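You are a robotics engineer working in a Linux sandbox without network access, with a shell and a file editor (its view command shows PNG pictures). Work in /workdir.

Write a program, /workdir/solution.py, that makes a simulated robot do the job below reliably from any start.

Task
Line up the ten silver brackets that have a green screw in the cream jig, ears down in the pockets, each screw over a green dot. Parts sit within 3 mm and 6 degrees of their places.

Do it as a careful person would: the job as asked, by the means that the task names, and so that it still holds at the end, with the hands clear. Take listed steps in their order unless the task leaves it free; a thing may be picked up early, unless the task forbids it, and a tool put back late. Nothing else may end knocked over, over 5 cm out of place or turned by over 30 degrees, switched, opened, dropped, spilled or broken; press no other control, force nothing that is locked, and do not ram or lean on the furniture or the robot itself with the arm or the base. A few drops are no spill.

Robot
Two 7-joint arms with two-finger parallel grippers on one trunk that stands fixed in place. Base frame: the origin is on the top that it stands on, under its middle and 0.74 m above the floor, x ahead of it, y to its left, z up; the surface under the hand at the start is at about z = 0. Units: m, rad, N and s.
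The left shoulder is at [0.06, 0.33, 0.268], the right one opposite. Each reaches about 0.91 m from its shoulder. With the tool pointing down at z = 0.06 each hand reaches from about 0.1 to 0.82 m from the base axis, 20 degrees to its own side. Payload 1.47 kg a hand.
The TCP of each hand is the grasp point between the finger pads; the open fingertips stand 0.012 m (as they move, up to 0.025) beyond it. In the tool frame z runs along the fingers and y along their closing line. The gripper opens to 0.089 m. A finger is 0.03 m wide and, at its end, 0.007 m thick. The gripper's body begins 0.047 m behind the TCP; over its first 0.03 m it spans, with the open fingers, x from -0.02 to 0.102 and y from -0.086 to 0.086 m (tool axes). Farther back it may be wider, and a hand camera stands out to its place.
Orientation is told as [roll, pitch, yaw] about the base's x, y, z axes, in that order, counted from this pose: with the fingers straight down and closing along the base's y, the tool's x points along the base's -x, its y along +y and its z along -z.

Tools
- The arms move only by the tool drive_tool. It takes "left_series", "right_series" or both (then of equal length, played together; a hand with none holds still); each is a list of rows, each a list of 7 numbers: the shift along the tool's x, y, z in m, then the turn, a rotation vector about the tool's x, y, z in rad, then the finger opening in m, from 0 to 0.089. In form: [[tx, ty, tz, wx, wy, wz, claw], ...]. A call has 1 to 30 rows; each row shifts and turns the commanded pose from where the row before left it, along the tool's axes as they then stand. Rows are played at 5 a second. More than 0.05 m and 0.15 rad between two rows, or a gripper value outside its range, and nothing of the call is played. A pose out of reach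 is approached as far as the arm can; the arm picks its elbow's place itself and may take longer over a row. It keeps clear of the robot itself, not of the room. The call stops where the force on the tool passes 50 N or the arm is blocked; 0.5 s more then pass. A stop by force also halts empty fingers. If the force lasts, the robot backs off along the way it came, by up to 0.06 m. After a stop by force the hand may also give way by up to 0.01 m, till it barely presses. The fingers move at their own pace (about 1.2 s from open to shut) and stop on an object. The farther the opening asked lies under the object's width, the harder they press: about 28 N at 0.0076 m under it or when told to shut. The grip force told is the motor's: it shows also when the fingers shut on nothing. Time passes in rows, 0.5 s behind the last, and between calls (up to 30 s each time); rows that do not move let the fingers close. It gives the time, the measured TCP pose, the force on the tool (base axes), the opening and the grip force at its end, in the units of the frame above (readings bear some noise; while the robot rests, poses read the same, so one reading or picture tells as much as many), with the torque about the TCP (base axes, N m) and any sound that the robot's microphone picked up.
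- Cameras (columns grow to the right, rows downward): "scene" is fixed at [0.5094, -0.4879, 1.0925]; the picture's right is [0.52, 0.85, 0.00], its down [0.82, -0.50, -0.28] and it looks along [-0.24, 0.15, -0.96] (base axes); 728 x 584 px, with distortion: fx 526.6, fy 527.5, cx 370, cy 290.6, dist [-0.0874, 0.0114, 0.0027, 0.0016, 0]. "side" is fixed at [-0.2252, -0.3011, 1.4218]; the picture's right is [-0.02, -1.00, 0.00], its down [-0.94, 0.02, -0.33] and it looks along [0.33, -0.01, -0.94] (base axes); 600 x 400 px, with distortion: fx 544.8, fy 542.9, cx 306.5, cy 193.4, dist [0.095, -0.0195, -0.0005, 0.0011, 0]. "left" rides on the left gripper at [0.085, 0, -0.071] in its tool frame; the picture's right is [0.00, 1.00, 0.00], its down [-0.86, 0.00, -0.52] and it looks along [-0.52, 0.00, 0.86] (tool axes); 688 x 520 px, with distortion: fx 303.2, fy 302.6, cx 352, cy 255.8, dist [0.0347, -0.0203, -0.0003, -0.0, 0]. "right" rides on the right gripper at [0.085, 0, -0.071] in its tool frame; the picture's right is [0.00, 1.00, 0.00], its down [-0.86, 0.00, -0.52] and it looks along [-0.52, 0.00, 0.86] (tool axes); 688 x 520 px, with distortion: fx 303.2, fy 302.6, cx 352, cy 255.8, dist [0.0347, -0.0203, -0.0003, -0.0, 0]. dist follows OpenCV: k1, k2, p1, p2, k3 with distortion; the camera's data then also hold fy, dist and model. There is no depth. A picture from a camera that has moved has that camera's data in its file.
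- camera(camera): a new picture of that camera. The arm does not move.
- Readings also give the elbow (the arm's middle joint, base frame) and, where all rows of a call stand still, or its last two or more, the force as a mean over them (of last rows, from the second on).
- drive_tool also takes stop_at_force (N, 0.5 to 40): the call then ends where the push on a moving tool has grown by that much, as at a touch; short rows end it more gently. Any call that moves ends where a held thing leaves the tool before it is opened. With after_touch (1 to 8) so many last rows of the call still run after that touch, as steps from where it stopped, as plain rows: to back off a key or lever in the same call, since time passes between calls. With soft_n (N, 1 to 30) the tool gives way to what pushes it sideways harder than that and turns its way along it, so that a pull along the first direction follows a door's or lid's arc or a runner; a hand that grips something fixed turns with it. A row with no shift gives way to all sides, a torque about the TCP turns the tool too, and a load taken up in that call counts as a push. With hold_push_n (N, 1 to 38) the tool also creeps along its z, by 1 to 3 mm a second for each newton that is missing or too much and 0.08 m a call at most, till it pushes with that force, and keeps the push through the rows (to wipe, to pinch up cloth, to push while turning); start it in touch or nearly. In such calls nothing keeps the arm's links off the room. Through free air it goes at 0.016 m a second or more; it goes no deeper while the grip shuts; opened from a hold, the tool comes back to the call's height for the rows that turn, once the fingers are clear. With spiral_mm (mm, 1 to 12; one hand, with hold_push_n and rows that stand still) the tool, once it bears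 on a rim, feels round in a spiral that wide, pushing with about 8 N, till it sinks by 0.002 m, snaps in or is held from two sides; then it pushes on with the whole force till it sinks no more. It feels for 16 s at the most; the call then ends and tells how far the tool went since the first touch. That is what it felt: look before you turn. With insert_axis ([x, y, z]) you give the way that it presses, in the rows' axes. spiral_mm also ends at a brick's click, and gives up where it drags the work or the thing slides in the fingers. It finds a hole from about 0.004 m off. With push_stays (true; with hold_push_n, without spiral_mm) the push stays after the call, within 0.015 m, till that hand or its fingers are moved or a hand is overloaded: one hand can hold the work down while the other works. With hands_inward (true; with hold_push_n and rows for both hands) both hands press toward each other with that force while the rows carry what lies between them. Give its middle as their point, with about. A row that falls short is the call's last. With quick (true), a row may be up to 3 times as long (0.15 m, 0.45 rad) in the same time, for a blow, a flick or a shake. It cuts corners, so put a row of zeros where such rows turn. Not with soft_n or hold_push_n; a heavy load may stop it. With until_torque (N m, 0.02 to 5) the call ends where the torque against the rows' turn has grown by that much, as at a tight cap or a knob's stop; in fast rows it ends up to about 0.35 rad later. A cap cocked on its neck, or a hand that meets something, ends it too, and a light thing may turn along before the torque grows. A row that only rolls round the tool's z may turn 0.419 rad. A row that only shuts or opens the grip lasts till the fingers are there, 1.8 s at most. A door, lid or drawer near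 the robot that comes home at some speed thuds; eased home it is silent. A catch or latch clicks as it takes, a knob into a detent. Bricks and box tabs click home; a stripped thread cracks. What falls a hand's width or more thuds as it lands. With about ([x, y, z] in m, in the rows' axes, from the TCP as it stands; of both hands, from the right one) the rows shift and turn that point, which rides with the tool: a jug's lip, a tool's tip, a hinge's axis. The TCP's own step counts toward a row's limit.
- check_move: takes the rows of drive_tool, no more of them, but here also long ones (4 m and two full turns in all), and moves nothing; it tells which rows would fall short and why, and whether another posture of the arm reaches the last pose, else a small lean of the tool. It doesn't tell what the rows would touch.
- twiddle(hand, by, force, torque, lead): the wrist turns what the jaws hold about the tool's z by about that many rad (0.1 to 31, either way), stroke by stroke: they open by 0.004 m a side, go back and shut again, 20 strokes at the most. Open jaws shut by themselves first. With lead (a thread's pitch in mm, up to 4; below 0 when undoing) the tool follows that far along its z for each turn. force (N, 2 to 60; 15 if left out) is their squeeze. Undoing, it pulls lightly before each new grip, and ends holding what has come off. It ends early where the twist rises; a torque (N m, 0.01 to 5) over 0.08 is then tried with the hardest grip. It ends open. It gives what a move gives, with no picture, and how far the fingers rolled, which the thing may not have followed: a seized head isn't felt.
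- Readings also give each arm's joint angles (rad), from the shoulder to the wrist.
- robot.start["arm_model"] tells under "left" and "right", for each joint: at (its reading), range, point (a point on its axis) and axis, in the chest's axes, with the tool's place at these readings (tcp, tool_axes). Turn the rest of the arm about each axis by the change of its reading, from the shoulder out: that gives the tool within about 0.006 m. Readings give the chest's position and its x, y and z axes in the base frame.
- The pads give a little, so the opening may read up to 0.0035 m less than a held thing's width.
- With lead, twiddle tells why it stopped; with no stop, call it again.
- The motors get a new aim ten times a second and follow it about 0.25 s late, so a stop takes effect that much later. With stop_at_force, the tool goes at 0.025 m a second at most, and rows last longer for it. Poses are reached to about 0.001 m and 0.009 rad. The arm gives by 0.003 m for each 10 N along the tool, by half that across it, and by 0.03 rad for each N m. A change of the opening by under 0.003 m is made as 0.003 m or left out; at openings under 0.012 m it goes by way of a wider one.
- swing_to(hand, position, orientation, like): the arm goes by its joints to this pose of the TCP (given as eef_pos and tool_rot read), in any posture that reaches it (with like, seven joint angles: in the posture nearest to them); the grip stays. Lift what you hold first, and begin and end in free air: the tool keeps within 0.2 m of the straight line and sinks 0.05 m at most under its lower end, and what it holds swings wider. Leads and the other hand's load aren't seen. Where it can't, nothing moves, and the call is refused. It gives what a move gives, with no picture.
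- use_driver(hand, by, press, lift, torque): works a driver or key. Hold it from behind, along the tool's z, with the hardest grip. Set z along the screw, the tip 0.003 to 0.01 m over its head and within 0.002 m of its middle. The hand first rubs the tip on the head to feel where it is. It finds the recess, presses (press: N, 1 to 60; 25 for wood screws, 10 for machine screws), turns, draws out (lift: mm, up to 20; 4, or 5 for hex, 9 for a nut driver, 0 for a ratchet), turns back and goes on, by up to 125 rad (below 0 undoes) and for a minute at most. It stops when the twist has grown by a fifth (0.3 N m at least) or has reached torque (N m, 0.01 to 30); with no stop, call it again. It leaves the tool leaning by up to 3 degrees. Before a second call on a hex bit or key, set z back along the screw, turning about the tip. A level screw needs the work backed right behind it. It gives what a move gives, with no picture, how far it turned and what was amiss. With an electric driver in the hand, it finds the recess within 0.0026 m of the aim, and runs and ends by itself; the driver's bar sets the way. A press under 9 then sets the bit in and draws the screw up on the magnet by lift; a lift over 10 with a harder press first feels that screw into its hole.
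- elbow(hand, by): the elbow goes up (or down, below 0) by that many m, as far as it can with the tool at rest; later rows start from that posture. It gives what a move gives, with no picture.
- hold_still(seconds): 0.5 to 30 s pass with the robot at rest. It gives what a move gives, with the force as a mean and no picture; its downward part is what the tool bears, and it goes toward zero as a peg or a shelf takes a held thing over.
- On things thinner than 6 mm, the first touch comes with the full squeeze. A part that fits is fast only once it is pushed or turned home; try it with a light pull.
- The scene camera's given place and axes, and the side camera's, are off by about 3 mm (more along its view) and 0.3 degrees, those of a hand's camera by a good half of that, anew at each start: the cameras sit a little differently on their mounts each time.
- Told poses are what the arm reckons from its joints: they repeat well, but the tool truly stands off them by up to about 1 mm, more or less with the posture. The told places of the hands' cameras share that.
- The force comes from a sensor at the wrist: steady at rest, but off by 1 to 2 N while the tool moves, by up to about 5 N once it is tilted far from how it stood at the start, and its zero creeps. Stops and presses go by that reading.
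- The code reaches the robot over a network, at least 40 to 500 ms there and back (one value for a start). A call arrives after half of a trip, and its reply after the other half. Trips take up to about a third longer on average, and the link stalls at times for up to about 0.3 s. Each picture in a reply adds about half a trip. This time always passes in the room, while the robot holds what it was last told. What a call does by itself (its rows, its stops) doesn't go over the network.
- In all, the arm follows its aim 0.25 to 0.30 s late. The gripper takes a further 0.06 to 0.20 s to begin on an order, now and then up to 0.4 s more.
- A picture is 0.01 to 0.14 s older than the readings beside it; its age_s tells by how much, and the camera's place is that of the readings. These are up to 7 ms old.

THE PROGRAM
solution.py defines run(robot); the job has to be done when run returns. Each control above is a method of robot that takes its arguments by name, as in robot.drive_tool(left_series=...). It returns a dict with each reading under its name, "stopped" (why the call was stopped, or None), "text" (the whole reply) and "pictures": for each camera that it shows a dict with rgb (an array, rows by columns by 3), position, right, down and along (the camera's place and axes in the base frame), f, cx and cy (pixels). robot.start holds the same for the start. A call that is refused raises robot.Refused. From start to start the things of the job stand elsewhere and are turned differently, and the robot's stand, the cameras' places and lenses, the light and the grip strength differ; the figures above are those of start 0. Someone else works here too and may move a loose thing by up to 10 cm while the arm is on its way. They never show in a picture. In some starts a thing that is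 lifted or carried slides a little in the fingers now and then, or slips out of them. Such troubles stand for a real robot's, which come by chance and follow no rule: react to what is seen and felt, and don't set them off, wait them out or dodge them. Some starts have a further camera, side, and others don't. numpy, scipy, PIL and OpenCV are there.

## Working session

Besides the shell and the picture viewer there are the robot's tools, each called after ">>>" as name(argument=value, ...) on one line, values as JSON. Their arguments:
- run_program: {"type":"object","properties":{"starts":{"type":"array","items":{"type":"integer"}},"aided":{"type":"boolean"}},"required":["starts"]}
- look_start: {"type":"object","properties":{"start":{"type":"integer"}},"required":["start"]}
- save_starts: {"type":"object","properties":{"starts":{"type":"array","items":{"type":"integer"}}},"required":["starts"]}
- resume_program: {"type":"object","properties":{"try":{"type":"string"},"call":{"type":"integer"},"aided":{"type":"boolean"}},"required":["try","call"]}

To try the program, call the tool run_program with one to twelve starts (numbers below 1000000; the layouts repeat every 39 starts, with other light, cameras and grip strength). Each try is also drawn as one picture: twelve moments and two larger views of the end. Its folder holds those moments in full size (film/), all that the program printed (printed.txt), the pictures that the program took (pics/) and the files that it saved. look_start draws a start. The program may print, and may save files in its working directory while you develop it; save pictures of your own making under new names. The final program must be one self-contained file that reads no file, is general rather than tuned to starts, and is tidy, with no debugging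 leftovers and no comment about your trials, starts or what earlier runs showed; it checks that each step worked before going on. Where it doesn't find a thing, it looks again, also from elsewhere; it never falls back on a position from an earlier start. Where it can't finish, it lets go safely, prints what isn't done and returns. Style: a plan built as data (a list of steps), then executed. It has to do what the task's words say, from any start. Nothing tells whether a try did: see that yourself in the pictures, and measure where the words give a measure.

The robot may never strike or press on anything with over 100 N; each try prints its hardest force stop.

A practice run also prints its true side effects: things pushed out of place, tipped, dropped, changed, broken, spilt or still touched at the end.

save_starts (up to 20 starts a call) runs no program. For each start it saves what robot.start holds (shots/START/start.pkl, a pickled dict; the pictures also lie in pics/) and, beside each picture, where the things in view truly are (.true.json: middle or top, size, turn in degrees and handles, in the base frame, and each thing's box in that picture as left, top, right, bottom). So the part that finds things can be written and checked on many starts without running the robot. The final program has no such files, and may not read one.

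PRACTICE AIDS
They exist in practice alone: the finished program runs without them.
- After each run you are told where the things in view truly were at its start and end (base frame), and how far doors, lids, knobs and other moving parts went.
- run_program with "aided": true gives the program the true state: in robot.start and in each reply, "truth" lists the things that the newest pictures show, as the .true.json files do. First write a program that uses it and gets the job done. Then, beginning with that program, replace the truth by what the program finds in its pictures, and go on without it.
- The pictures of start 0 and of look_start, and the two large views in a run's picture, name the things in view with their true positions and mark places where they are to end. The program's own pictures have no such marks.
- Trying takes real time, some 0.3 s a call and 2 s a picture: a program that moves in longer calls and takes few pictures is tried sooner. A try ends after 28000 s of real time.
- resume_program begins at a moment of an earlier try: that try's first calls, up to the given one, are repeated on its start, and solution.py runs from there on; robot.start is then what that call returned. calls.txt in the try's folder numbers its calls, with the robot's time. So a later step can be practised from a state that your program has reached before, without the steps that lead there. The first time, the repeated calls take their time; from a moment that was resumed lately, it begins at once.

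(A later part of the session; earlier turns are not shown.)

```bash
cd /workdir; cat src/a_head.py src/b_kin.py src/c_body.py src/d_view.py
```

```text
"""Line up the ten screw-bearing brackets in the cream jig.

The program surveys the table with its cameras, calibrates each hand camera on
the jig's green dots, and then carries one bracket after another into a pocket.
All motion is planned against a model of the arms, the mast, the walls and the
standing leaflets. Lengths are in m, angles in rad, poses are 4 x 4 matrices.
"""
from contextlib import suppress
from dataclasses import dataclass, field, replace
from functools import cached_property
from itertools import product

import cv2
import numpy as np
from scipy import ndimage
from scipy.optimize import least_squares
from scipy.spatial.transform import Rotation

HANDS = ("left", "right")
OTHER = {"left": "right", "right": "left"}


class StepFailed(Exception):
    """A step did not work; the message says what was seen or felt."""


class NoWay(StepFailed):
    """An arm found no clear path."""


# ---------------------------------------------------------------- geometry

def pose(position=(0, 0, 0), rotvec=(0, 0, 0)):
    matrix = np.eye(4)
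    matrix[:3, :3] = Rotation.from_rotvec(rotvec).as_matrix()
    matrix[:3, 3] = position
    return matrix


def flat_pose(x, y, z, yaw):
    return pose((x, y, z), (0, 0, yaw))


def apply(matrix, points):
    return np.asarray(points) @ matrix[:3, :3].T + matrix[:3, 3]


def inverse(matrix):
    return np.linalg.inv(matrix)


def rotvec_of(rotation):
    return Rotation.from_matrix(rotation).as_rotvec()


def yaw_of(matrix):
    return np.arctan2(matrix[1, 0], matrix[0, 0])


def raised(matrix, height):
    return pose((0, 0, height)) @ matrix


def gap(a, b):
    """Distance and angle between two poses."""
    return np.linalg.norm(a[:3, 3] - b[:3, 3]), np.linalg.norm(rotvec_of(a[:3, :3].T @ b[:3, :3]))


def blend(a, b, share):
    turn = rotvec_of(a[:3, :3].T @ b[:3, :3])
    result = a @ pose(rotvec=share * turn)
    result[:3, 3] = a[:3, 3] + share * (b[:3, 3] - a[:3, 3])
    return result


def unit(vectors):
    return vectors / np.maximum(np.linalg.norm(vectors, axis=-1, keepdims=True), 1e-12)


# -------------------------------------------------------------- kinematics

FINGERS_DOWN = np.diag([-1.0, 1.0, -1.0, 1.0])
MIRROR = np.diag([1.0, -1.0, 1.0, 1.0])  # the left arm is the right arm's mirror image
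RIGHT_SHOULDER = np.array([0.06, -0.33, 0.268])
UPPER_ARM, ELBOW_IN, ELBOW_OUT, FOREARM, WRIST, HAND_LENGTH = 0.293, 0.0525, 0.0775, 0.3425, 0.076, 0.2467
LINKS = ((0, 0, 0), (-1, 0, 0), (1, 0, UPPER_ARM), (1, ELBOW_IN, 0), (1, ELBOW_OUT, FOREARM),
         (1, 0, 0), (-1, WRIST, HAND_LENGTH))  # quarter turns about x, shift along x, shift along z
JOINT_MIN = np.array([-3.054, -2.024, -3.054, -0.052, -3.054, -1.658, -3.054])
JOINT_MAX = np.array([3.054, 2.059, 3.054, 3.159, 3.054, 3.106, 3.054])
QUARTER_X = np.array([[1.0, 0, 0], [0, 0, -1], [0, 1, 0]])


def turns_about_z(angles):
    matrices = np.zeros((len(angles), 3, 3))
    matrices[:, 0, 0] = matrices[:, 1, 1] = np.cos(angles)
    matrices[:, 1, 0] = np.sin(angles)
    matrices[:, 0, 1] = -np.sin(angles)
    matrices[:, 2, 2] = 1
    return matrices


def link_frames(hand, postures):
    """Frames of the seven links for each posture; the last one is the tool's."""
    angles = np.array(postures, float, ndmin=2)
    angles[:, 3] = np.pi - angles[:, 3]
    frame = pose(RIGHT_SHOULDER) if hand == "right" else MIRROR @ pose(RIGHT_SHOULDER)
    frames = np.empty((len(angles), 7, 4, 4))
    for joint, (quarters, along_x, along_z) in enumerate(LINKS):
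        twist = np.linalg.matrix_power(QUARTER_X, quarters % 4)
        step = np.zeros((len(angles), 4, 4))
        step[:, :3, :3] = twist @ turns_about_z(angles[:, joint])
        step[:, :3, 3] = twist @ (along_x, 0, along_z)
        step[:, 3, 3] = 1
        frame = frames[:, joint] = frame @ step
    if hand == "left":
        frames[:, 6] = frames[:, 6] @ MIRROR
    return frames


def tool_pose(hand, posture):
    return link_frames(hand, posture)[0, 6]


def within_limits(postures, margin):
    return ((postures > JOINT_MIN + margin) & (postures < JOINT_MAX - margin)).all(axis=-1)


def postures_for(hand, tool, samples=240, margin=0.1):
    """All postures that put the tool at a pose, sampled over the last joint."""
    if hand == "left":
        tool = MIRROR @ tool @ MIRROR
    q7 = np.linspace(JOINT_MIN[6], JOINT_MAX[6], samples)
    wrist_axes = tool[:3, :3] @ turns_about_z(-q7) @ QUARTER_X
    reach = tool[:3, 3] - HAND_LENGTH * tool[:3, 2] - WRIST * wrist_axes[:, :, 0] - RIGHT_SHOULDER
    a = ELBOW_IN * ELBOW_OUT - UPPER_ARM * FOREARM
    b = ELBOW_IN * FOREARM + UPPER_ARM * ELBOW_OUT
    squares = ELBOW_IN ** 2 + UPPER_ARM ** 2 + ELBOW_OUT ** 2 + FOREARM ** 2
    stretch = ((reach ** 2).sum(axis=1) - squares) / (2 * np.hypot(a, b))
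    bend = np.arctan2(b, a) - np.arccos(np.clip(stretch, -1, 1))
    cos, sin, zero = np.cos(bend), np.sin(bend), np.zeros(samples)
    line = unit(np.stack([ELBOW_IN + ELBOW_OUT * cos + FOREARM * sin, zero,
                          UPPER_ARM + ELBOW_OUT * sin - FOREARM * cos], axis=1))
    forearm = np.stack([sin, zero, -cos], axis=1)
    along = (forearm * line).sum(axis=1)
    aside = unit(forearm - along[:, None] * line)
    local = np.stack([line, aside, np.cross(line, aside)], axis=1)

    # The arm swivels about the shoulder-wrist line till the forearm is square to joint 6.
    reach = unit(reach)
    lean = (reach * wrist_axes[:, :, 2]).sum(axis=1)
    first = unit(wrist_axes[:, :, 2] - lean[:, None] * reach)
    swivel_cos = -along * lean / np.sqrt(np.maximum((1 - along ** 2) * (1 - lean ** 2), 1e-12))
    swivel_sin = np.sqrt(np.clip(1 - swivel_cos ** 2, 0, 1))
    solvable = (np.abs(stretch) < 0.995) & (np.abs(swivel_cos) < 1)
    found = []
    for side in (1, -1):
        out = swivel_cos[:, None] * first + side * swivel_sin[:, None] * np.cross(reach, first)
        upper = np.stack([reach, out, np.cross(reach, out)], axis=2) @ local
        rest = np.swapaxes(upper @ QUARTER_X @ turns_about_z(bend) @ QUARTER_X, 1, 2) @ wrist_axes
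        q5, q6 = np.arctan2(rest[:, 0, 2], -rest[:, 1, 2]), np.arctan2(rest[:, 2, 0], rest[:, 2, 1])
        for flip in (1, -1):
            q1 = np.arctan2(flip * upper[:, 1, 2], flip * upper[:, 0, 2])
            q2 = flip * np.arccos(np.clip(upper[:, 2, 2], -1, 1))
            q3 = np.arctan2(flip * upper[:, 2, 1], -flip * upper[:, 2, 0])
            found.append(np.stack([q1, q2, q3, np.pi - bend, q5, q6, q7], axis=1)[solvable])
    found = np.vstack(found)
    return found[within_limits(found, margin)]


def step_toward(hand, postures, tool):
    """One least-motion step of each posture toward a tool pose, and the error before it."""
    frames = link_frames(hand, postures)
    now = frames[:, 6]
    signs = np.array([1, 1, 1, -1, 1, 1, 1]) * (1 if hand == "right" else -1)
    axes = frames[:, :, :3, 2] * signs[:, None]
    jacobian = np.concatenate([np.cross(axes, now[:, None, :3, 3] - frames[:, :, :3, 3]), axes], axis=2)
    error = np.hstack([tool[..., :3, 3] - now[:, :3, 3],
                       rotvec_of(tool[..., :3, :3] @ np.swapaxes(now[:, :3, :3], 1, 2))])
    normal = np.swapaxes(jacobian, 1, 2) @ jacobian + 1e-5 * np.eye(6)
    change = (jacobian @ np.linalg.solve(normal, error[:, :, None]))[:, :, 0]
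    return postures + change, np.abs(error).max(axis=1)


def follow(hand, postures, start, end, jerkiest):
    """Postures that the arm passes when it is driven along a line, and which ones get there."""
    distance, angle = gap(start, end)
    count = 1 + int(max(distance / 0.012, angle / 0.08))
    postures = np.array(postures, float, ndmin=2)
    track = [postures]
    for share in list(np.arange(1, count + 1) / count) + [1, 1]:
        postures, error = step_toward(hand, postures, blend(start, end, share))
        track.append(postures)
    track = np.stack(track, axis=1)
    smooth = np.abs(np.diff(track, axis=1)).max(axis=(1, 2)) < jerkiest
    return track, smooth & (error < 1e-3) & within_limits(track[:, 1:], 0.03).all(axis=1)


# ------------------------------------------------------ shapes of the robot

def both_sides(*spheres):
    return [(x, side * y, z, radius) for x, y, z, radius in spheres for side in (1, -1)]


LINK_SPHERES = (  # x, y, z, radius in each link's frame
    [(0, 0, -0.08, 0.055), (0, 0, -0.04, 0.055), (0, 0, 0, 0.058), (0, 0.04, 0, 0.058)],
    [(0, 0, 0.068, 0.058), (0, -0.055, 0.075, 0.055), (0, -0.105, 0.065, 0.058),
     (0, -0.105, 0.01, 0.055), (0, -0.15, 0, 0.05), (0, -0.195, 0, 0.048)],
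    [(0.005, 0.005, -0.06, 0.048), (0.03, 0.02, -0.025, 0.05), (0.0525, 0.025, 0, 0.052),
     (0.0525, -0.02, 0, 0.052)],
    [(0, 0, 0.068, 0.054), (0.04, -0.042, 0.07, 0.05), (0.075, -0.082, 0.06, 0.052),
     (0.0775, -0.085, 0.005, 0.052), (0.0775, -0.13, 0, 0.05), (0.0775, -0.175, 0, 0.05)],
    [(0, 0.005, -0.14, 0.047), (0, 0.04, -0.1, 0.04), (0, 0.06, -0.055, 0.04), (0, 0.055, 0, 0.045)],
    [(0, 0, 0.015, 0.05), (0.04, 0.005, 0.005, 0.052), (0.076, 0, 0, 0.048), (0.076, 0.04, 0, 0.046),
     (0.076, 0.08, 0, 0.046)],
    [(0.091, 0, -0.081, 0.022), (0.062, 0, -0.102, 0.012), (0.003, 0, -0.066, 0.028)]
    + both_sides((0, 0.042, -0.165, 0.016), (0, 0.018, -0.125, 0.042), (0, 0.025, -0.09, 0.036),
                 (0.003, 0.033, -0.066, 0.028), (-0.04, 0.01, -0.087, 0.02), (-0.04, 0.01, -0.108, 0.02)),
)
FINGER_SPHERES = both_sides(  # with the fingers wide open
    (0, 0.068, -0.065, 0.02), (0, 0.058, -0.042, 0.018), (0.007, 0.05, -0.02, 0.011), (-0.007, 0.05, -0.02, 0.011),
    (0.009, 0.048, 0.004, 0.009), (-0.009, 0.048, 0.004, 0.009))
SPHERES = np.array([sphere for link in LINK_SPHERES for sphere in link] + FINGER_SPHERES)
RADII = SPHERES[:, 3]
SPHERE_LINK = np.array([n for n, link in enumerate(LINK_SPHERES) for _ in link] + [6] * len(FINGER_SPHERES))
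IS_FINGER = np.arange(len(SPHERES)) >= len(SPHERES) - len(FINGER_SPHERES)
WIDE_OPEN = 0.089
FINGER_HALF_WIDTH = 0.015
MAST_SPHERES = np.array(
    [(0, 0, z, 0.052) for z in (0.01, 0.04, 0.065)]
    + both_sides(*[(x, 0.012, 0.098, 0.024) for x in np.arange(-0.11, 0.06, 0.0275)])
    + [(0.016 - 0.22 * z, 0, z, 0.03) for z in np.arange(0.13, 0.76, 0.035)]
    + [(-0.11, 0, 0.82, 0.1)])
BASE_SPHERES = np.array(both_sides(
    (0.06, 0.33, 0, 0.066), (0, 0.33, 0.03, 0.04), *[(0.06, 0.33, z, 0.055) for z in np.arange(0.03, 0.16, 0.03)]))
BRACKET_SPHERES = np.array(both_sides((0.046, 0.009, 0.004, 0.009), (-0.046, 0.009, 0.004, 0.009)))


def tip_length(opening):
    """How far the fingertips stand beyond the TCP; the fingers swing forward as they shut."""
    return np.sqrt(0.055 ** 2 - (opening / 2 - 0.009) ** 2) - 0.03


def sphere_centres(frames, opening):
    local = SPHERES[:, :3].copy()
    local[IS_FINGER, 1] -= np.sign(local[IS_FINGER, 1]) * (WIDE_OPEN - opening) / 2
    local[IS_FINGER, 2] += tip_length(opening) - tip_length(WIDE_OPEN)
    frames = frames[:, SPHERE_LINK]
    return np.einsum("nsij,sj->nsi", frames[:, :, :3, :3], local) + frames[:, :, :3, 3]


def finger_boxes(opening):
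    """Boxes in the tool's frame that hide things from the hand's own camera."""
    pad, tip = opening / 2, tip_length(opening)
    boxes = [((-0.03, -0.06, -0.1), (0.03, 0.06, -0.044))]
    for inner, outer, back, front, half in ((pad - 0.001, pad + 0.009, tip - 0.02, tip + 0.001, 0.016),
                                            (pad - 0.001, pad + 0.016, tip - 0.06, tip - 0.012, 0.017),
                                            (pad, pad + 0.045, tip - 0.1, tip - 0.04, 0.016)):
        boxes += [((-half, inner, back), (half, outer, front)), ((-half, -outer, back), (half, -inner, front))]
    return np.array(boxes)


def hidden_by_boxes(eye, points, boxes):
    """Whether the line from the eye to each point passes through one of the boxes."""
    rays = points - eye
    rays = np.where(np.abs(rays) < 1e-9, 1e-9, rays)[:, None, None, :]
    shares = (boxes - eye) / rays
    enter, leave = shares.min(axis=2).max(axis=2), shares.max(axis=2).min(axis=2)
    return ((enter < leave) & (enter < 1) & (leave > 0)).any(axis=1)


def hidden_by_spheres(eye, rays, spheres):
    """Whether each unit ray from the eye meets one of the spheres."""
    distances = np.linalg.norm(spheres[:, :3] - eye, axis=1)
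    reach = np.sqrt(np.maximum(distances ** 2 - spheres[:, 3] ** 2, 0))
    return (rays @ (spheres[:, :3] - eye).T > reach).any(axis=1)


def arm_spheres(hand, posture, opening=WIDE_OPEN):
    return np.column_stack([sphere_centres(link_frames(hand, posture), opening)[0], RADII])


def sphere_gaps(centres, radii, other_centres, other_radii):
    """Gaps between all spheres of one set and all of another, for each posture."""
    squares = ((centres ** 2).sum(axis=-1)[..., :, None] + (other_centres ** 2).sum(axis=-1)[..., None, :]
               - 2 * centres @ np.swapaxes(other_centres, -1, -2))
    return np.sqrt(np.maximum(squares, 0)) - radii[:, None] - other_radii


# ----------------------------------------------------------------- pictures

@dataclass
class View:
    """One picture with its camera; for a hand's camera also the hand's state."""
    rgb: np.ndarray
    camera: np.ndarray
    matrix: np.ndarray
    distortion: np.ndarray
    hand: str = None
    tool: np.ndarray = None
    opening: float = WIDE_OPEN
    covered: np.ndarray = None

    @classmethod
    def of(cls, picture):
        camera = pose(picture["position"])
        camera[:3, :3] = Rotation.from_matrix(
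            np.array([picture["right"], picture["down"], picture["along"]]).T).as_matrix()
        matrix = np.array([[picture["f"], 0, picture["cx"]], [0, picture.get("fy", picture["f"]), picture["cy"]],
                           [0, 0, 1]])
        rgb = np.asarray(picture["rgb"], np.float32)
        return cls(rgb, camera, matrix, np.array(picture.get("dist", np.zeros(5)), float))

    @property
    def eye(self):
        return self.camera[:3, 3]

    def project(self, points, camera=None):
        """Pixels of points in the base frame; those far out of view get negative ones."""
        local = apply(inverse(self.camera if camera is None else camera), points)
        depth = np.maximum(local[..., 2], 1e-6)
        x, y = local[..., 0] / depth, local[..., 1] / depth
        k1, k2, p1, p2, k3 = self.distortion
        r2 = x * x + y * y
        radial = 1 + r2 * (k1 + r2 * (k2 + r2 * k3))
        bent = np.stack([x * radial + 2 * p1 * x * y + p2 * (r2 + 2 * x * x),
                         y * radial + p1 * (r2 + 2 * y * y) + 2 * p2 * x * y], axis=-1)
        return np.where(r2[..., None] < 2.4, bent * np.diag(self.matrix)[:2] + self.matrix[:2, 2], -100.0)

    def rays(self, pixels):
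        flat = cv2.undistortPoints(np.array(pixels, float).reshape(-1, 1, 2), self.matrix, self.distortion)[:, 0]
        return unit(np.column_stack([flat, np.ones(len(flat))]) @ self.camera[:3, :3].T)

    def on_plane(self, pixels, height):
        """Points at a given height that these pixels show."""
        rays = self.rays(pixels)
        return self.eye + rays * ((height - self.eye[2]) / np.minimum(rays[:, 2:], -1e-6))

    def cover(self, spheres):
        """Mark the pixels in which the robot's arms and mast stand."""
        rows, columns = self.rgb.shape[:2]
        coarse = np.stack(np.meshgrid(np.arange(2, columns, 4), np.arange(2, rows, 4)), axis=-1)
        hidden = hidden_by_spheres(self.eye, self.rays(coarse), spheres).reshape(coarse.shape[:2])
        self.covered = cv2.resize(hidden.astype(np.float32), (columns, rows))

    def shows(self, points):
        """Whether points lie in the picture and clear of the robot."""
        pixels = self.project(points)
        rows, columns = self.rgb.shape[:2]
        shown = ((pixels >= 3) & (pixels < (columns - 4, rows - 4))).all(axis=-1) & (sample(self.covered, pixels) < 0.5)
        if self.hand:
            to_tool = inverse(self.tool)
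            shown[shown] = ~hidden_by_boxes(apply(to_tool, self.eye), apply(to_tool, points[shown]),
                                            finger_boxes(self.opening))
        return shown

    def pixel_size(self, points):
        """Length on a level surface that one pixel covers at these points, taken both ways."""
        here = self.project(points)
        along_x, along_y = (self.project(points + step) - here for step in ((1e-4, 0, 0), (0, 1e-4, 0)))
        area = np.abs(along_x[..., 0] * along_y[..., 1] - along_x[..., 1] * along_y[..., 0])
        return 1e-4 / np.sqrt(np.maximum(area, 1e-12))

    @cached_property
    def smooth(self):
        return cv2.GaussianBlur(self.rgb, (0, 0), 0.6)

    @cached_property
    def not_blue(self):
        """0 where a pixel has the table's blue, 1 where it has not."""
        red, _, blue = np.moveaxis(self.smooth, 2, 0)
        return np.clip((0.52 - (blue - red) / (blue + red + 8)) / 0.3, 0, 1)

    @cached_property
    def greenness(self):
        """Above 0.5 on the green of dots and screws, near 0 on metal, jig and table."""
        red, green, blue = np.moveaxis(self.smooth, 2, 0)
        return np.clip((green - 0.65 * red - 0.35 * blue) / (red + green + blue + 30) / 0.15, 0, 1)

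    @cached_property
    def glare(self):
        """1 inside patches that are burnt out to white."""
        return ndimage.minimum_filter(self.smooth.min(axis=2) > 240, 5).astype(np.float32)

    @cached_property
    def edge_tensor(self):
        """Products of the colour gradients, relative to the brightness around. Warmth tells metal from the jig."""
        warmth = cv2.GaussianBlur(self.rgb[..., 0] - self.rgb[..., 2], (0, 0), 0.8)
        layers = np.dstack([self.smooth, 5 * warmth])
        scale = 14 * (cv2.GaussianBlur(self.rgb.mean(axis=2), (0, 0), 2) + 15)[..., None]
        across, down = (cv2.Sobel(layers, cv2.CV_32F, *order) / scale for order in ((1, 0), (0, 1)))
        return np.dstack([(across * across).sum(axis=2), (across * down).sum(axis=2), (down * down).sum(axis=2)])

    def edge_strength(self, pixels, normals):
        """0 to 1 for how clear an edge with the given normal lies at each pixel."""
        xx, xy, yy = np.moveaxis(sample(self.edge_tensor, pixels), -1, 0)
        x, y = normals.T
        slope = np.sqrt(np.maximum((x * x - y * y) * (xx - yy) + 4 * x * y * xy, 0))
        return slope / (slope + 0.05)

    def nearest_edges(self, pixels, normals, reach):
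        """Offset along each normal to the clearest edge within reach, and that edge's strength."""
        steps = np.arange(-reach - 1, reach + 1.1, 0.5)
        profiles = self.edge_strength(pixels + steps[:, None, None] * normals, normals)
        peaks, each = profiles[2:-2].argmax(axis=0) + 2, np.arange(len(pixels))
        before, top, after = (profiles[peaks + shift, each] for shift in (-2, 0, 2))
        shift = np.clip((after - before) / np.maximum(2 * (2 * top - before - after), 1e-6), -0.5, 0.5)
        return steps[peaks] + shift, top * (top >= np.maximum(before, after))


def sample(image, pixels):
    """Image values at fractional pixels, given as an array of any shape that ends in 2."""
    count = pixels.size // 2
    padded = np.zeros((count // 1024 + 1, 1024, 2), np.float32)
    padded.reshape(-1, 2)[:count] = pixels.reshape(-1, 2)
    values = cv2.remap(image, padded, None, cv2.INTER_LINEAR, borderMode=cv2.BORDER_REPLICATE)
    return values.reshape(-1, *image.shape[2:])[:count].reshape(pixels.shape[:-1] + image.shape[2:])


def plane_grid(low, high, step, height):
    x, y = np.meshgrid(np.arange(low[0], high[0], step), np.arange(low[1], high[1], step), indexing="ij")
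    return np.stack([x, y, np.full_like(x, height)], axis=-1)
```

```bash
cd /workdir; cat src/e_room.py src/f_paths.py src/g_rig.py src/h_jig.py
```

```text
# ----------------------------------------------------------------- the room

CELL = 0.005
LEAFLET_HEIGHT, LEAFLET_RUN, LEAFLET_DEPTH = 0.265, 0.135, 0.193  # a sloping sheet and the stand behind it
CLUTTER_HEIGHT = 0.028
REAR_LIMIT = -0.33


def without_specks(mask, width):
    size = 2 * round(width / CELL / 2) + 1
    return ndimage.maximum_filter(ndimage.minimum_filter(mask, size), size)


class Room:
    """A map of the blue table. Walls stand where it ends, and leaflets lean against the far one."""

    def __init__(self):
        self.cells = plane_grid((-0.2, -1.2), (1.1, 1.2), CELL, 0)
        self.x, self.y = self.cells[:, 0, 0], self.cells[0, :, 1]
        self.weight = np.zeros(self.cells.shape[:2])
        self.blueness = np.zeros(self.cells.shape[:2])
        self.right, self.left, self.far = self.y[0], self.y[-1], self.x[-1]
        self.leaflets = np.zeros((0, 3))

    def add(self, view):
        """Blend a picture into the map; newer and closer pictures count for more."""
        shown = unit(view.eye - self.cells)[..., 2] > 0.45
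        shown[shown] = view.shows(self.cells[shown])
        points = self.cells[shown]
        pixels = view.project(points)
        blue = (sample(view.not_blue, pixels) < 0.3) & (sample(view.smooth, pixels)[:, 2] > 30)
        weight = view.pixel_size(points) ** -2
        self.weight[shown] = 0.7 * self.weight[shown] + weight
        self.blueness[shown] += (blue - self.blueness[shown]) * weight / self.weight[shown]

    def find_walls_and_leaflets(self):
        table = (self.blueness > 0.5) & (self.x > 0.1)[:, None]
        rows = np.flatnonzero(table.sum(axis=1) * CELL > 0.06)
        columns = np.flatnonzero(table.sum(axis=0) * CELL > 0.06)
        if len(rows) == 0 or len(columns) == 0:
            raise StepFailed("no picture shows the blue table")
        self.far, self.right = self.x[rows[-1]], self.y[columns[0]]
        past_left = self.weight[rows[0]:rows[-1], columns[-1] + 4:columns[-1] + 12] > 0
        self.left = self.y[columns[-1]] if past_left.size and past_left.mean() > 0.7 else self.y[-1]

        solid = self.blueness[:rows[-1] - 5] < 0.3
        solid[:, :columns[0] + 3] = False
        depth = np.cumprod(without_specks(solid, 0.13)[::-1], axis=0).sum(axis=0)
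        fronts = np.maximum(self.x[len(solid) - 1] - CELL * depth, self.far - LEAFLET_DEPTH - 0.04)
        runs, count = ndimage.label(depth > 0)
        strips = [strip for run in range(1, count + 1) for strip in
                  np.array_split(np.flatnonzero(runs == run), 1 + int((runs == run).sum() * CELL / 0.11))]
        self.leaflets = np.array([(fronts[strip].min(), self.y[strip[0]] - CELL, self.y[strip[-1]] + CELL)
                                  for strip in strips]).reshape(-1, 3)

    def wall_distance(self, points):
        x, y = points[..., 0], points[..., 1]
        return np.minimum.reduce([self.far - x, y - self.right, self.left - y, x - REAR_LIMIT])

    def leaflet_distance(self, points):
        """Signed distance to the wedges that rise from each leaflet's front edge."""
        front, right, left = self.leaflets.T
        x, y, z = (points[..., axis, None] for axis in range(3))
        over_slope = ((front - x) * LEAFLET_HEIGHT + z * LEAFLET_RUN) / np.hypot(LEAFLET_HEIGHT, LEAFLET_RUN)
        before = np.maximum(np.maximum(over_slope, z - LEAFLET_HEIGHT), front - x)
        beside = np.maximum(right - y, y - left)
        distances = np.where(beside > 0, np.hypot(np.maximum(before, 0), beside), before)
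        return distances.min(axis=-1, initial=1.0)

    def clutter(self):
        """Points that fill the low things on the table which are bulkier than a bracket."""
        points = self.cells[without_specks((self.blueness < 0.5) & (self.weight > 0), 0.02)]
        return np.vstack([points + (0, 0, height) for height in (0.008, 0.02)])

    def bare_spots(self, radius):
        """Points of the table around which it is bare."""
        around = CELL * ndimage.distance_transform_edt(self.blueness > 0.5)
        return self.cells[::12, ::12][around[::12, ::12] > radius]


# ------------------------------------------------------------ path planning

JOINT_WEIGHTS = np.array([1, 1, 1, 1, 0.7, 0.7, 0.25])
DETOURS = np.random.default_rng(0).normal(size=(50, 7)) * np.linspace(0.05, 0.6, 50)[:, None]
SELF_PAIRS = ((SPHERE_LINK >= 4, SPHERE_LINK <= 1, 0.02),
              (SPHERE_LINK == 6, (SPHERE_LINK >= 2) & (SPHERE_LINK <= 4), 0.015))


def effort(a, b):
    return np.linalg.norm((a - b) * JOINT_WEIGHTS, axis=-1)


def between(a, b, step=0.03):
    return np.linspace(a, b, 2 + int(effort(a, b) / step))


@dataclass
class Planner:
    """Tests and finds paths for one arm while the other stands still."""
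    room: Room
    hand: str
    other_arm: np.ndarray
    opening: float
    load: np.ndarray = None  # pose of a held bracket in the tool's frame

    def clearances(self, postures, in_transit=True):
        """For each posture and kind of obstacle: 0 where the gap is only just safe, 1 where it is ample."""
        frames = link_frames(self.hand, postures)
        centres = sphere_centres(frames, self.opening)
        gaps = [(sphere_gaps(centres[:, a], RADII[a], centres[:, b], RADII[b]), least, least + 0.015)
                for a, b, least in SELF_PAIRS]
        radii, is_tip, far_out = RADII, IS_FINGER, SPHERE_LINK >= 3
        if self.load is not None:
            ears = apply(self.load, BRACKET_SPHERES[:, :3]) @ np.swapaxes(frames[:, 6, :3, :3], 1, 2)
            centres = np.concatenate([centres, ears + frames[:, 6, None, :3, 3]], axis=1)
            radii = np.append(radii, BRACKET_SPHERES[:, 3])
            is_tip, far_out = (np.append(mask, [True] * len(BRACKET_SPHERES)) for mask in (is_tip, far_out))
        padded = radii + np.where(is_tip, 0.026, 0.018) * (np.arange(len(radii)) < len(RADII))
        heights = centres[..., 2] - radii - CLUTTER_HEIGHT
        gaps += [
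            (self.room.wall_distance(centres) - radii, 0.018, 0.045),
            (self.room.leaflet_distance(centres) - radii, 0.01, 0.04),
            (heights + 0.008 * is_tip if in_transit else heights[:, ~is_tip], 0, 0.015),
            (sphere_gaps(centres[:, far_out], padded[far_out], BASE_SPHERES[:, :3], BASE_SPHERES[:, 3]), 0, 0.015),
            (sphere_gaps(centres, radii, MAST_SPHERES[:, :3], MAST_SPHERES[:, 3]), 0.003, 0.035),
            (sphere_gaps(centres, radii, self.other_arm[:, :3], self.other_arm[:, 3]), 0.03, 0.05)]
        return np.column_stack([(values.reshape(len(frames), -1).min(axis=1) - least) / (ample - least)
                                for values, least, ample in gaps])

    def stances(self, tool):
        """Clear postures for a tool pose in free air, and their least clearances."""
        postures = postures_for(self.hand, tool)
        if len(postures) == 0:
            return postures, np.zeros(0)
        clearances = self.clearances(postures).min(axis=1)
        return postures[clearances > 0], clearances[clearances > 0]

    def descents(self, postures, top, bottom, jerkiest=0.12):
        """Least clearance on the straight way down from each posture; negative where it can't be driven."""
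        track, reached = follow(self.hand, postures, top, bottom, jerkiest)
        track = track[:, ::-2]
        clearances = self.clearances(track.reshape(-1, 7), in_transit=False).reshape(len(track), -1).min(axis=1)
        return np.where(reached, clearances, -1.0)

    def leg_test(self, start, goal, ample):
        """A test for the legs of a trip, which may only come as close to things as its ends do, and near them."""
        ends = np.array([start, goal])
        at_ends = self.clearances(ends) - 0.1

        def is_clear(a, b):
            postures = between(a, b)
            near_ends = (at_ends + 2 * ample * effort(postures[:, None], ends)[..., None]).min(axis=1)
            return within_limits(b, 0.02) and (self.clearances(postures) >= np.minimum(near_ends, ample)).all()

        return is_clear

    def route(self, start, goal, random, level_only=False, skip=0):
        """Waypoints from one posture to another, or None. A load is kept low and level if that can be."""
        vias = (start + goal) / 2 + DETOURS
        paths = ([[start, goal]] + [[start, via, goal] for via in vias[within_limits(vias, 0.08)]])[skip:]
        tests = [self.leg_test(start, goal, ample) for ample in (1, 0.5)]
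        if self.load is not None:
            for path in filter(None, map(self.levelled, paths)):
                if all(map(tests[1], path, path[1:])):
                    return path
        if level_only:
            return None
        for is_clear, patience in zip(tests, (150, 600)):
            path = next((path for path in paths if all(map(is_clear, path, path[1:]))), None)
            path = path or grown_path(start, goal, is_clear, random, patience)
            if path:
                return path
        return None

    def levelled(self, path):
        """The path bent so that the load's height and tilt pass evenly from those at one end to the other, or None."""
        postures = np.vstack([between(a, b, 0.35)[:-1] for a, b in zip(path, path[1:])] + [path[-1]])
        first, last = link_frames(self.hand, [path[0], path[-1]])[:, 6] @ self.load
        third_rows = np.linspace(first[2], last[2], len(postures))
        for _ in range(6):
            loads = link_frames(self.hand, postures)[:, 6] @ self.load
            turns = np.cross(unit(third_rows[:, :3]), loads[:, 2, :3])
            loads[:, :3, :3] = loads[:, :3, :3] @ Rotation.from_rotvec(turns).as_matrix()
            loads[:, 2, 3] = third_rows[:, 3]
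            postures, error = step_toward(self.hand, postures, loads @ inverse(self.load))
        postures[0], postures[-1] = path[0], path[-1]
        if error[1:-1].max(initial=0) < 0.002 and effort(postures[1:], postures[:-1]).max() < 0.7:
            return list(postures)
        return None


def grown_path(start, goal, is_clear, random, patience):
    """Two random trees grown toward each other; the path between them is then cut short."""
    trees = [[[start]], [[goal]]]

    def extend(tree, target):
        branch = min(tree, key=lambda path: effort(path[-1], target))
        share = min(1, 0.5 / max(effort(branch[-1], target), 1e-9))
        step = branch[-1] + share * (target - branch[-1])
        if not is_clear(branch[-1], step):
            return None
        tree.append(branch + [step])
        return tree[-1]

    for turn in range(patience):
        target = start + random.random() * (goal - start) + random.normal(size=7) * random.uniform(0.2, 1.5)
        grown = met = extend(trees[turn % 2], np.clip(target, JOINT_MIN + 0.1, JOINT_MAX - 0.1))
        while met:
            met = extend(trees[1 - turn % 2], grown[-1])
            if met and effort(met[-1], grown[-1]) < 1e-6:
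                path = grown + met[-2::-1]
                return cut_short(path[::-1] if turn % 2 else path, is_clear)
    return None


def cut_short(path, is_clear):
    if len(path) <= 2:
        return path
    farthest = next((n for n in range(len(path) - 1, 1, -1) if is_clear(path[0], path[n])), 1)
    return [path[0]] + cut_short(path[farthest:], is_clear)


# ---------------------------------------------------------------- the robot

class Rig:
    """The robot's controls in terms of poses, with its latest readings."""

    def __init__(self, robot):
        self.robot = robot
        self.readings = robot.start
        self.told_mount = {hand: inverse(self.tool(hand)) @ View.of(robot.start["pictures"][hand]).camera
                           for hand in HANDS}
        self.mount = dict(self.told_mount)
        self.asked_opening = {hand: WIDE_OPEN for hand in HANDS}

    def tool(self, hand):
        turn = Rotation.from_euler("xyz", self.readings[hand + "_tool_rot"]).as_rotvec()
        return pose(self.readings[hand + "_eef_pos"], turn) @ FINGERS_DOWN

    def posture(self, hand):
        return np.array(self.readings[hand + "_joint angles"], float)

    def opening(self, hand):
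        return self.readings[hand + "_width"]

    def holds(self, hand):
        """Whether something keeps the fingers from shutting as far as asked."""
        return self.opening(hand) > self.asked_opening[hand] + 0.004

    def settle(self):
        self.readings = self.robot.hold_still(seconds=0.5)

    def spheres(self, hand):
        return arm_spheres(hand, self.posture(hand), self.opening(hand))

    def sight_blockers(self, camera, spheres=None):
        """The robot's spheres that a camera can have in view; its own hand is left out."""
        arms = [self.spheres(hand) for hand in HANDS if hand != camera]
        if camera in HANDS:
            arms.append((self.spheres(camera) if spheres is None else spheres)[SPHERE_LINK <= 4])
        return np.vstack(arms + [MAST_SPHERES, BASE_SPHERES])

    def view_of(self, camera, picture):
        view = View.of(picture)
        if camera in HANDS:
            view.hand, view.tool, view.opening = camera, self.tool(camera), self.opening(camera)
            view.camera = view.tool @ self.mount[camera]
        view.cover(self.sight_blockers(camera))
        return view

    def look(self, camera):
        self.settle()
        return self.view_of(camera, self.robot.camera(camera=camera)["pictures"][camera])

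    def play(self, hand, rows, **options):
        """Play rows for one hand; returns why they were stopped, or None."""
        try:
            self.readings = self.robot.drive_tool(**{hand + "_series": rows}, **options)
        except self.robot.Refused as refusal:
            raise StepFailed(f"a move of the {hand} hand was refused: {refusal}") from refusal
        return self.readings["stopped"]

    def drive(self, hand, goal, stride=0.02, **options):
        """Drive the tool along a straight line to a pose."""
        start = self.tool(hand)
        distance, angle = gap(start, goal)
        count = min(30, 1 + int(max(distance / stride, angle / 0.1)))
        poses = [blend(start, goal, share) for share in np.linspace(0, 1, count + 1)]
        steps = [inverse(a) @ b for a, b in zip(poses, poses[1:])]
        rows = [[*map(float, step[:3, 3]), *map(float, rotvec_of(step[:3, :3])), self.asked_opening[hand]]
                for step in steps]
        return self.play(hand, rows, **options)

    def set_opening(self, hand, opening):
        if opening != self.asked_opening[hand]:
            self.asked_opening[hand] = opening
            self.play(hand, [[0, 0, 0, 0, 0, 0, opening]])

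    def swing(self, hand, posture):
        """Go by the joints to a nearby posture; returns False where that is refused."""
        tool = tool_pose(hand, posture)
        angles = Rotation.from_matrix((tool @ FINGERS_DOWN)[:3, :3]).as_euler("xyz")
        try:
            self.readings = self.robot.swing_to(hand=hand, position=tool[:3, 3].tolist(),
                                                orientation=angles.tolist(), like=posture.tolist())
        except self.robot.Refused:
            return False
        return True


# ------------------------------------------------------------------ the jig

POCKETS = 10
PITCH = 0.04
JIG_FLOOR = 0.008
DOT_IN_POCKET = np.array([0.0083, 0.0132, 0])
DOT_DIAMETER = 0.01


def pocket_pose(jig, number):
    """Where a bracket lies in a pocket. The jig's frame is a bracket's, midway along the row."""
    return jig @ pose((0, (number - (POCKETS - 1) / 2) * PITCH, 0))


def dot_places(jig):
    return np.array([apply(pocket_pose(jig, number), DOT_IN_POCKET) for number in range(POCKETS)])


def find_dots(view):
    """Pixels of the middles of the round green dots that lie wholly in view on a cream ground."""
    count, labels, boxes, _ = cv2.connectedComponentsWithStats((view.greenness > 0.5).astype(np.uint8))
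    around = np.linspace(0, 2 * np.pi, 16, endpoint=False)
    ring = DOT_DIAMETER * np.column_stack([np.cos(around), np.sin(around), 0 * around])
    dots = []
    for label in np.flatnonzero(boxes[1:, cv2.CC_STAT_AREA] >= 6) + 1:
        points = view.on_plane(np.argwhere(labels == label)[:, ::-1], JIG_FLOOR)
        areas = view.pixel_size(points) ** 2
        if not 0.6 < np.sqrt(4 * areas.sum() / np.pi) / DOT_DIAMETER < 1.4:
            continue
        middle = np.average(points, axis=0, weights=areas)
        narrow, wide = np.sqrt(np.linalg.eigvalsh(np.cov(points[:, :2].T, aweights=areas)))
        ground = view.project(middle + ring)
        if (wide - narrow < 0.5 * np.sqrt(areas.mean()) and view.shows(middle + ring).all()
                and sample(view.not_blue, ground).min() > 0.7 and sample(view.greenness, ground).max() < 0.4):
            dots.append(view.project(middle))
    return np.array(dots).reshape(-1, 2)


def dots_on_floor(view):
    pixels = find_dots(view)
    return pixels, view.on_plane(pixels, JIG_FLOOR) if len(pixels) else np.zeros((0, 3))


def find_jig(views):
    """The jig's pose from its row of ten dots, or None."""
    dots = np.vstack([dots_on_floor(view)[1] for view in views])
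    lengths = np.linalg.norm(dots[:, None] - dots, axis=2)
    rows = [np.linspace(dots[a], dots[b], POCKETS)
            for a, b in np.argwhere(np.abs(lengths - (POCKETS - 1) * PITCH) < PITCH / 4)]

    def misses(row):
        return np.minimum(np.linalg.norm(row[:, None] - dots, axis=2).min(axis=1), 0.01)

    row = min(rows, key=lambda row: misses(row).sum(), default=None)
    if row is None or (misses(row) < 0.01).sum() < POCKETS - 3:
        return None

    # The dots lie off the jig's middle line, on the side where less of the jig is left.
    along = unit(row[-1] - row[0])
    aside = np.linspace(0.05, 0.08, 13)[:, None, None] * np.cross(along, (0, 0, 1))
    one, other = (row + aside).reshape(-1, 3), (row - aside).reshape(-1, 3)
    surplus = sum(((sample(view.not_blue, view.project(one)) - sample(view.not_blue, view.project(other)))
                   * (view.shows(one) & view.shows(other))).sum() for view in views)
    yaw = np.arctan2(along[1], along[0]) + (np.pi / 2 if surplus > 0 else -np.pi / 2)
    return flat_pose(*row.mean(axis=0)[:2], JIG_FLOOR, yaw) @ pose(-DOT_IN_POCKET)


def match_dots(view, jig, within):
    """The dots found in a picture: their pixels, their pocket numbers and how far off they lie."""
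    pixels, points = dots_on_floor(view)
    offsets = points[:, None] - dot_places(jig)
    found, numbers = np.nonzero(np.linalg.norm(offsets, axis=2) < within)
    return pixels[found], numbers, offsets[found, numbers]


def calibrate(views, mount, jig):
    """A hand camera's true mount and the jig's pose that explain the dots best, and the misfit in pixels."""
    matches = [match_dots(view, jig, PITCH / 3)[:2] for view in views]
    spread = np.array([0.002] * 3 + [0.003] * 3 + [0.02, 0.02, 0.05])

    def varied(change):
        return mount @ pose(change[:3], change[3:6]), jig @ flat_pose(*change[6:8], 0, change[8])

    def misfit(change):
        new_mount, new_jig = varied(change)
        dots = dot_places(new_jig)
        return np.concatenate([(view.project(dots[numbers], view.tool @ new_mount) - pixels).ravel()
                               for view, (pixels, numbers) in zip(views, matches)])

    best = least_squares(lambda change: np.concatenate([misfit(change), change / spread]), np.zeros(9),
                         x_scale=spread, loss="soft_l1").x
    return *varied(best), misfit(best)


def refit_jig(view, jig, number):
    """The jig as one picture shows it around a pocket; an arm's own reckoning varies along the row."""
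    pixels, numbers, _ = match_dots(view, jig, 0.006)
    near = np.abs(numbers - number) <= 3
    pocket = pocket_pose(jig, number)
    spread = np.array([0.0015, 0.0015, 0.0015, 0.003])

    def varied(change):
        return pocket @ flat_pose(*change) @ inverse(pocket) @ jig

    def misfit(change):
        off = view.project(dot_places(varied(change))[numbers[near]]) - pixels[near]
        return np.append(off.ravel() / 0.4, change / spread)

    return varied(least_squares(misfit, np.zeros(4), x_scale=spread, loss="soft_l1").x)
```

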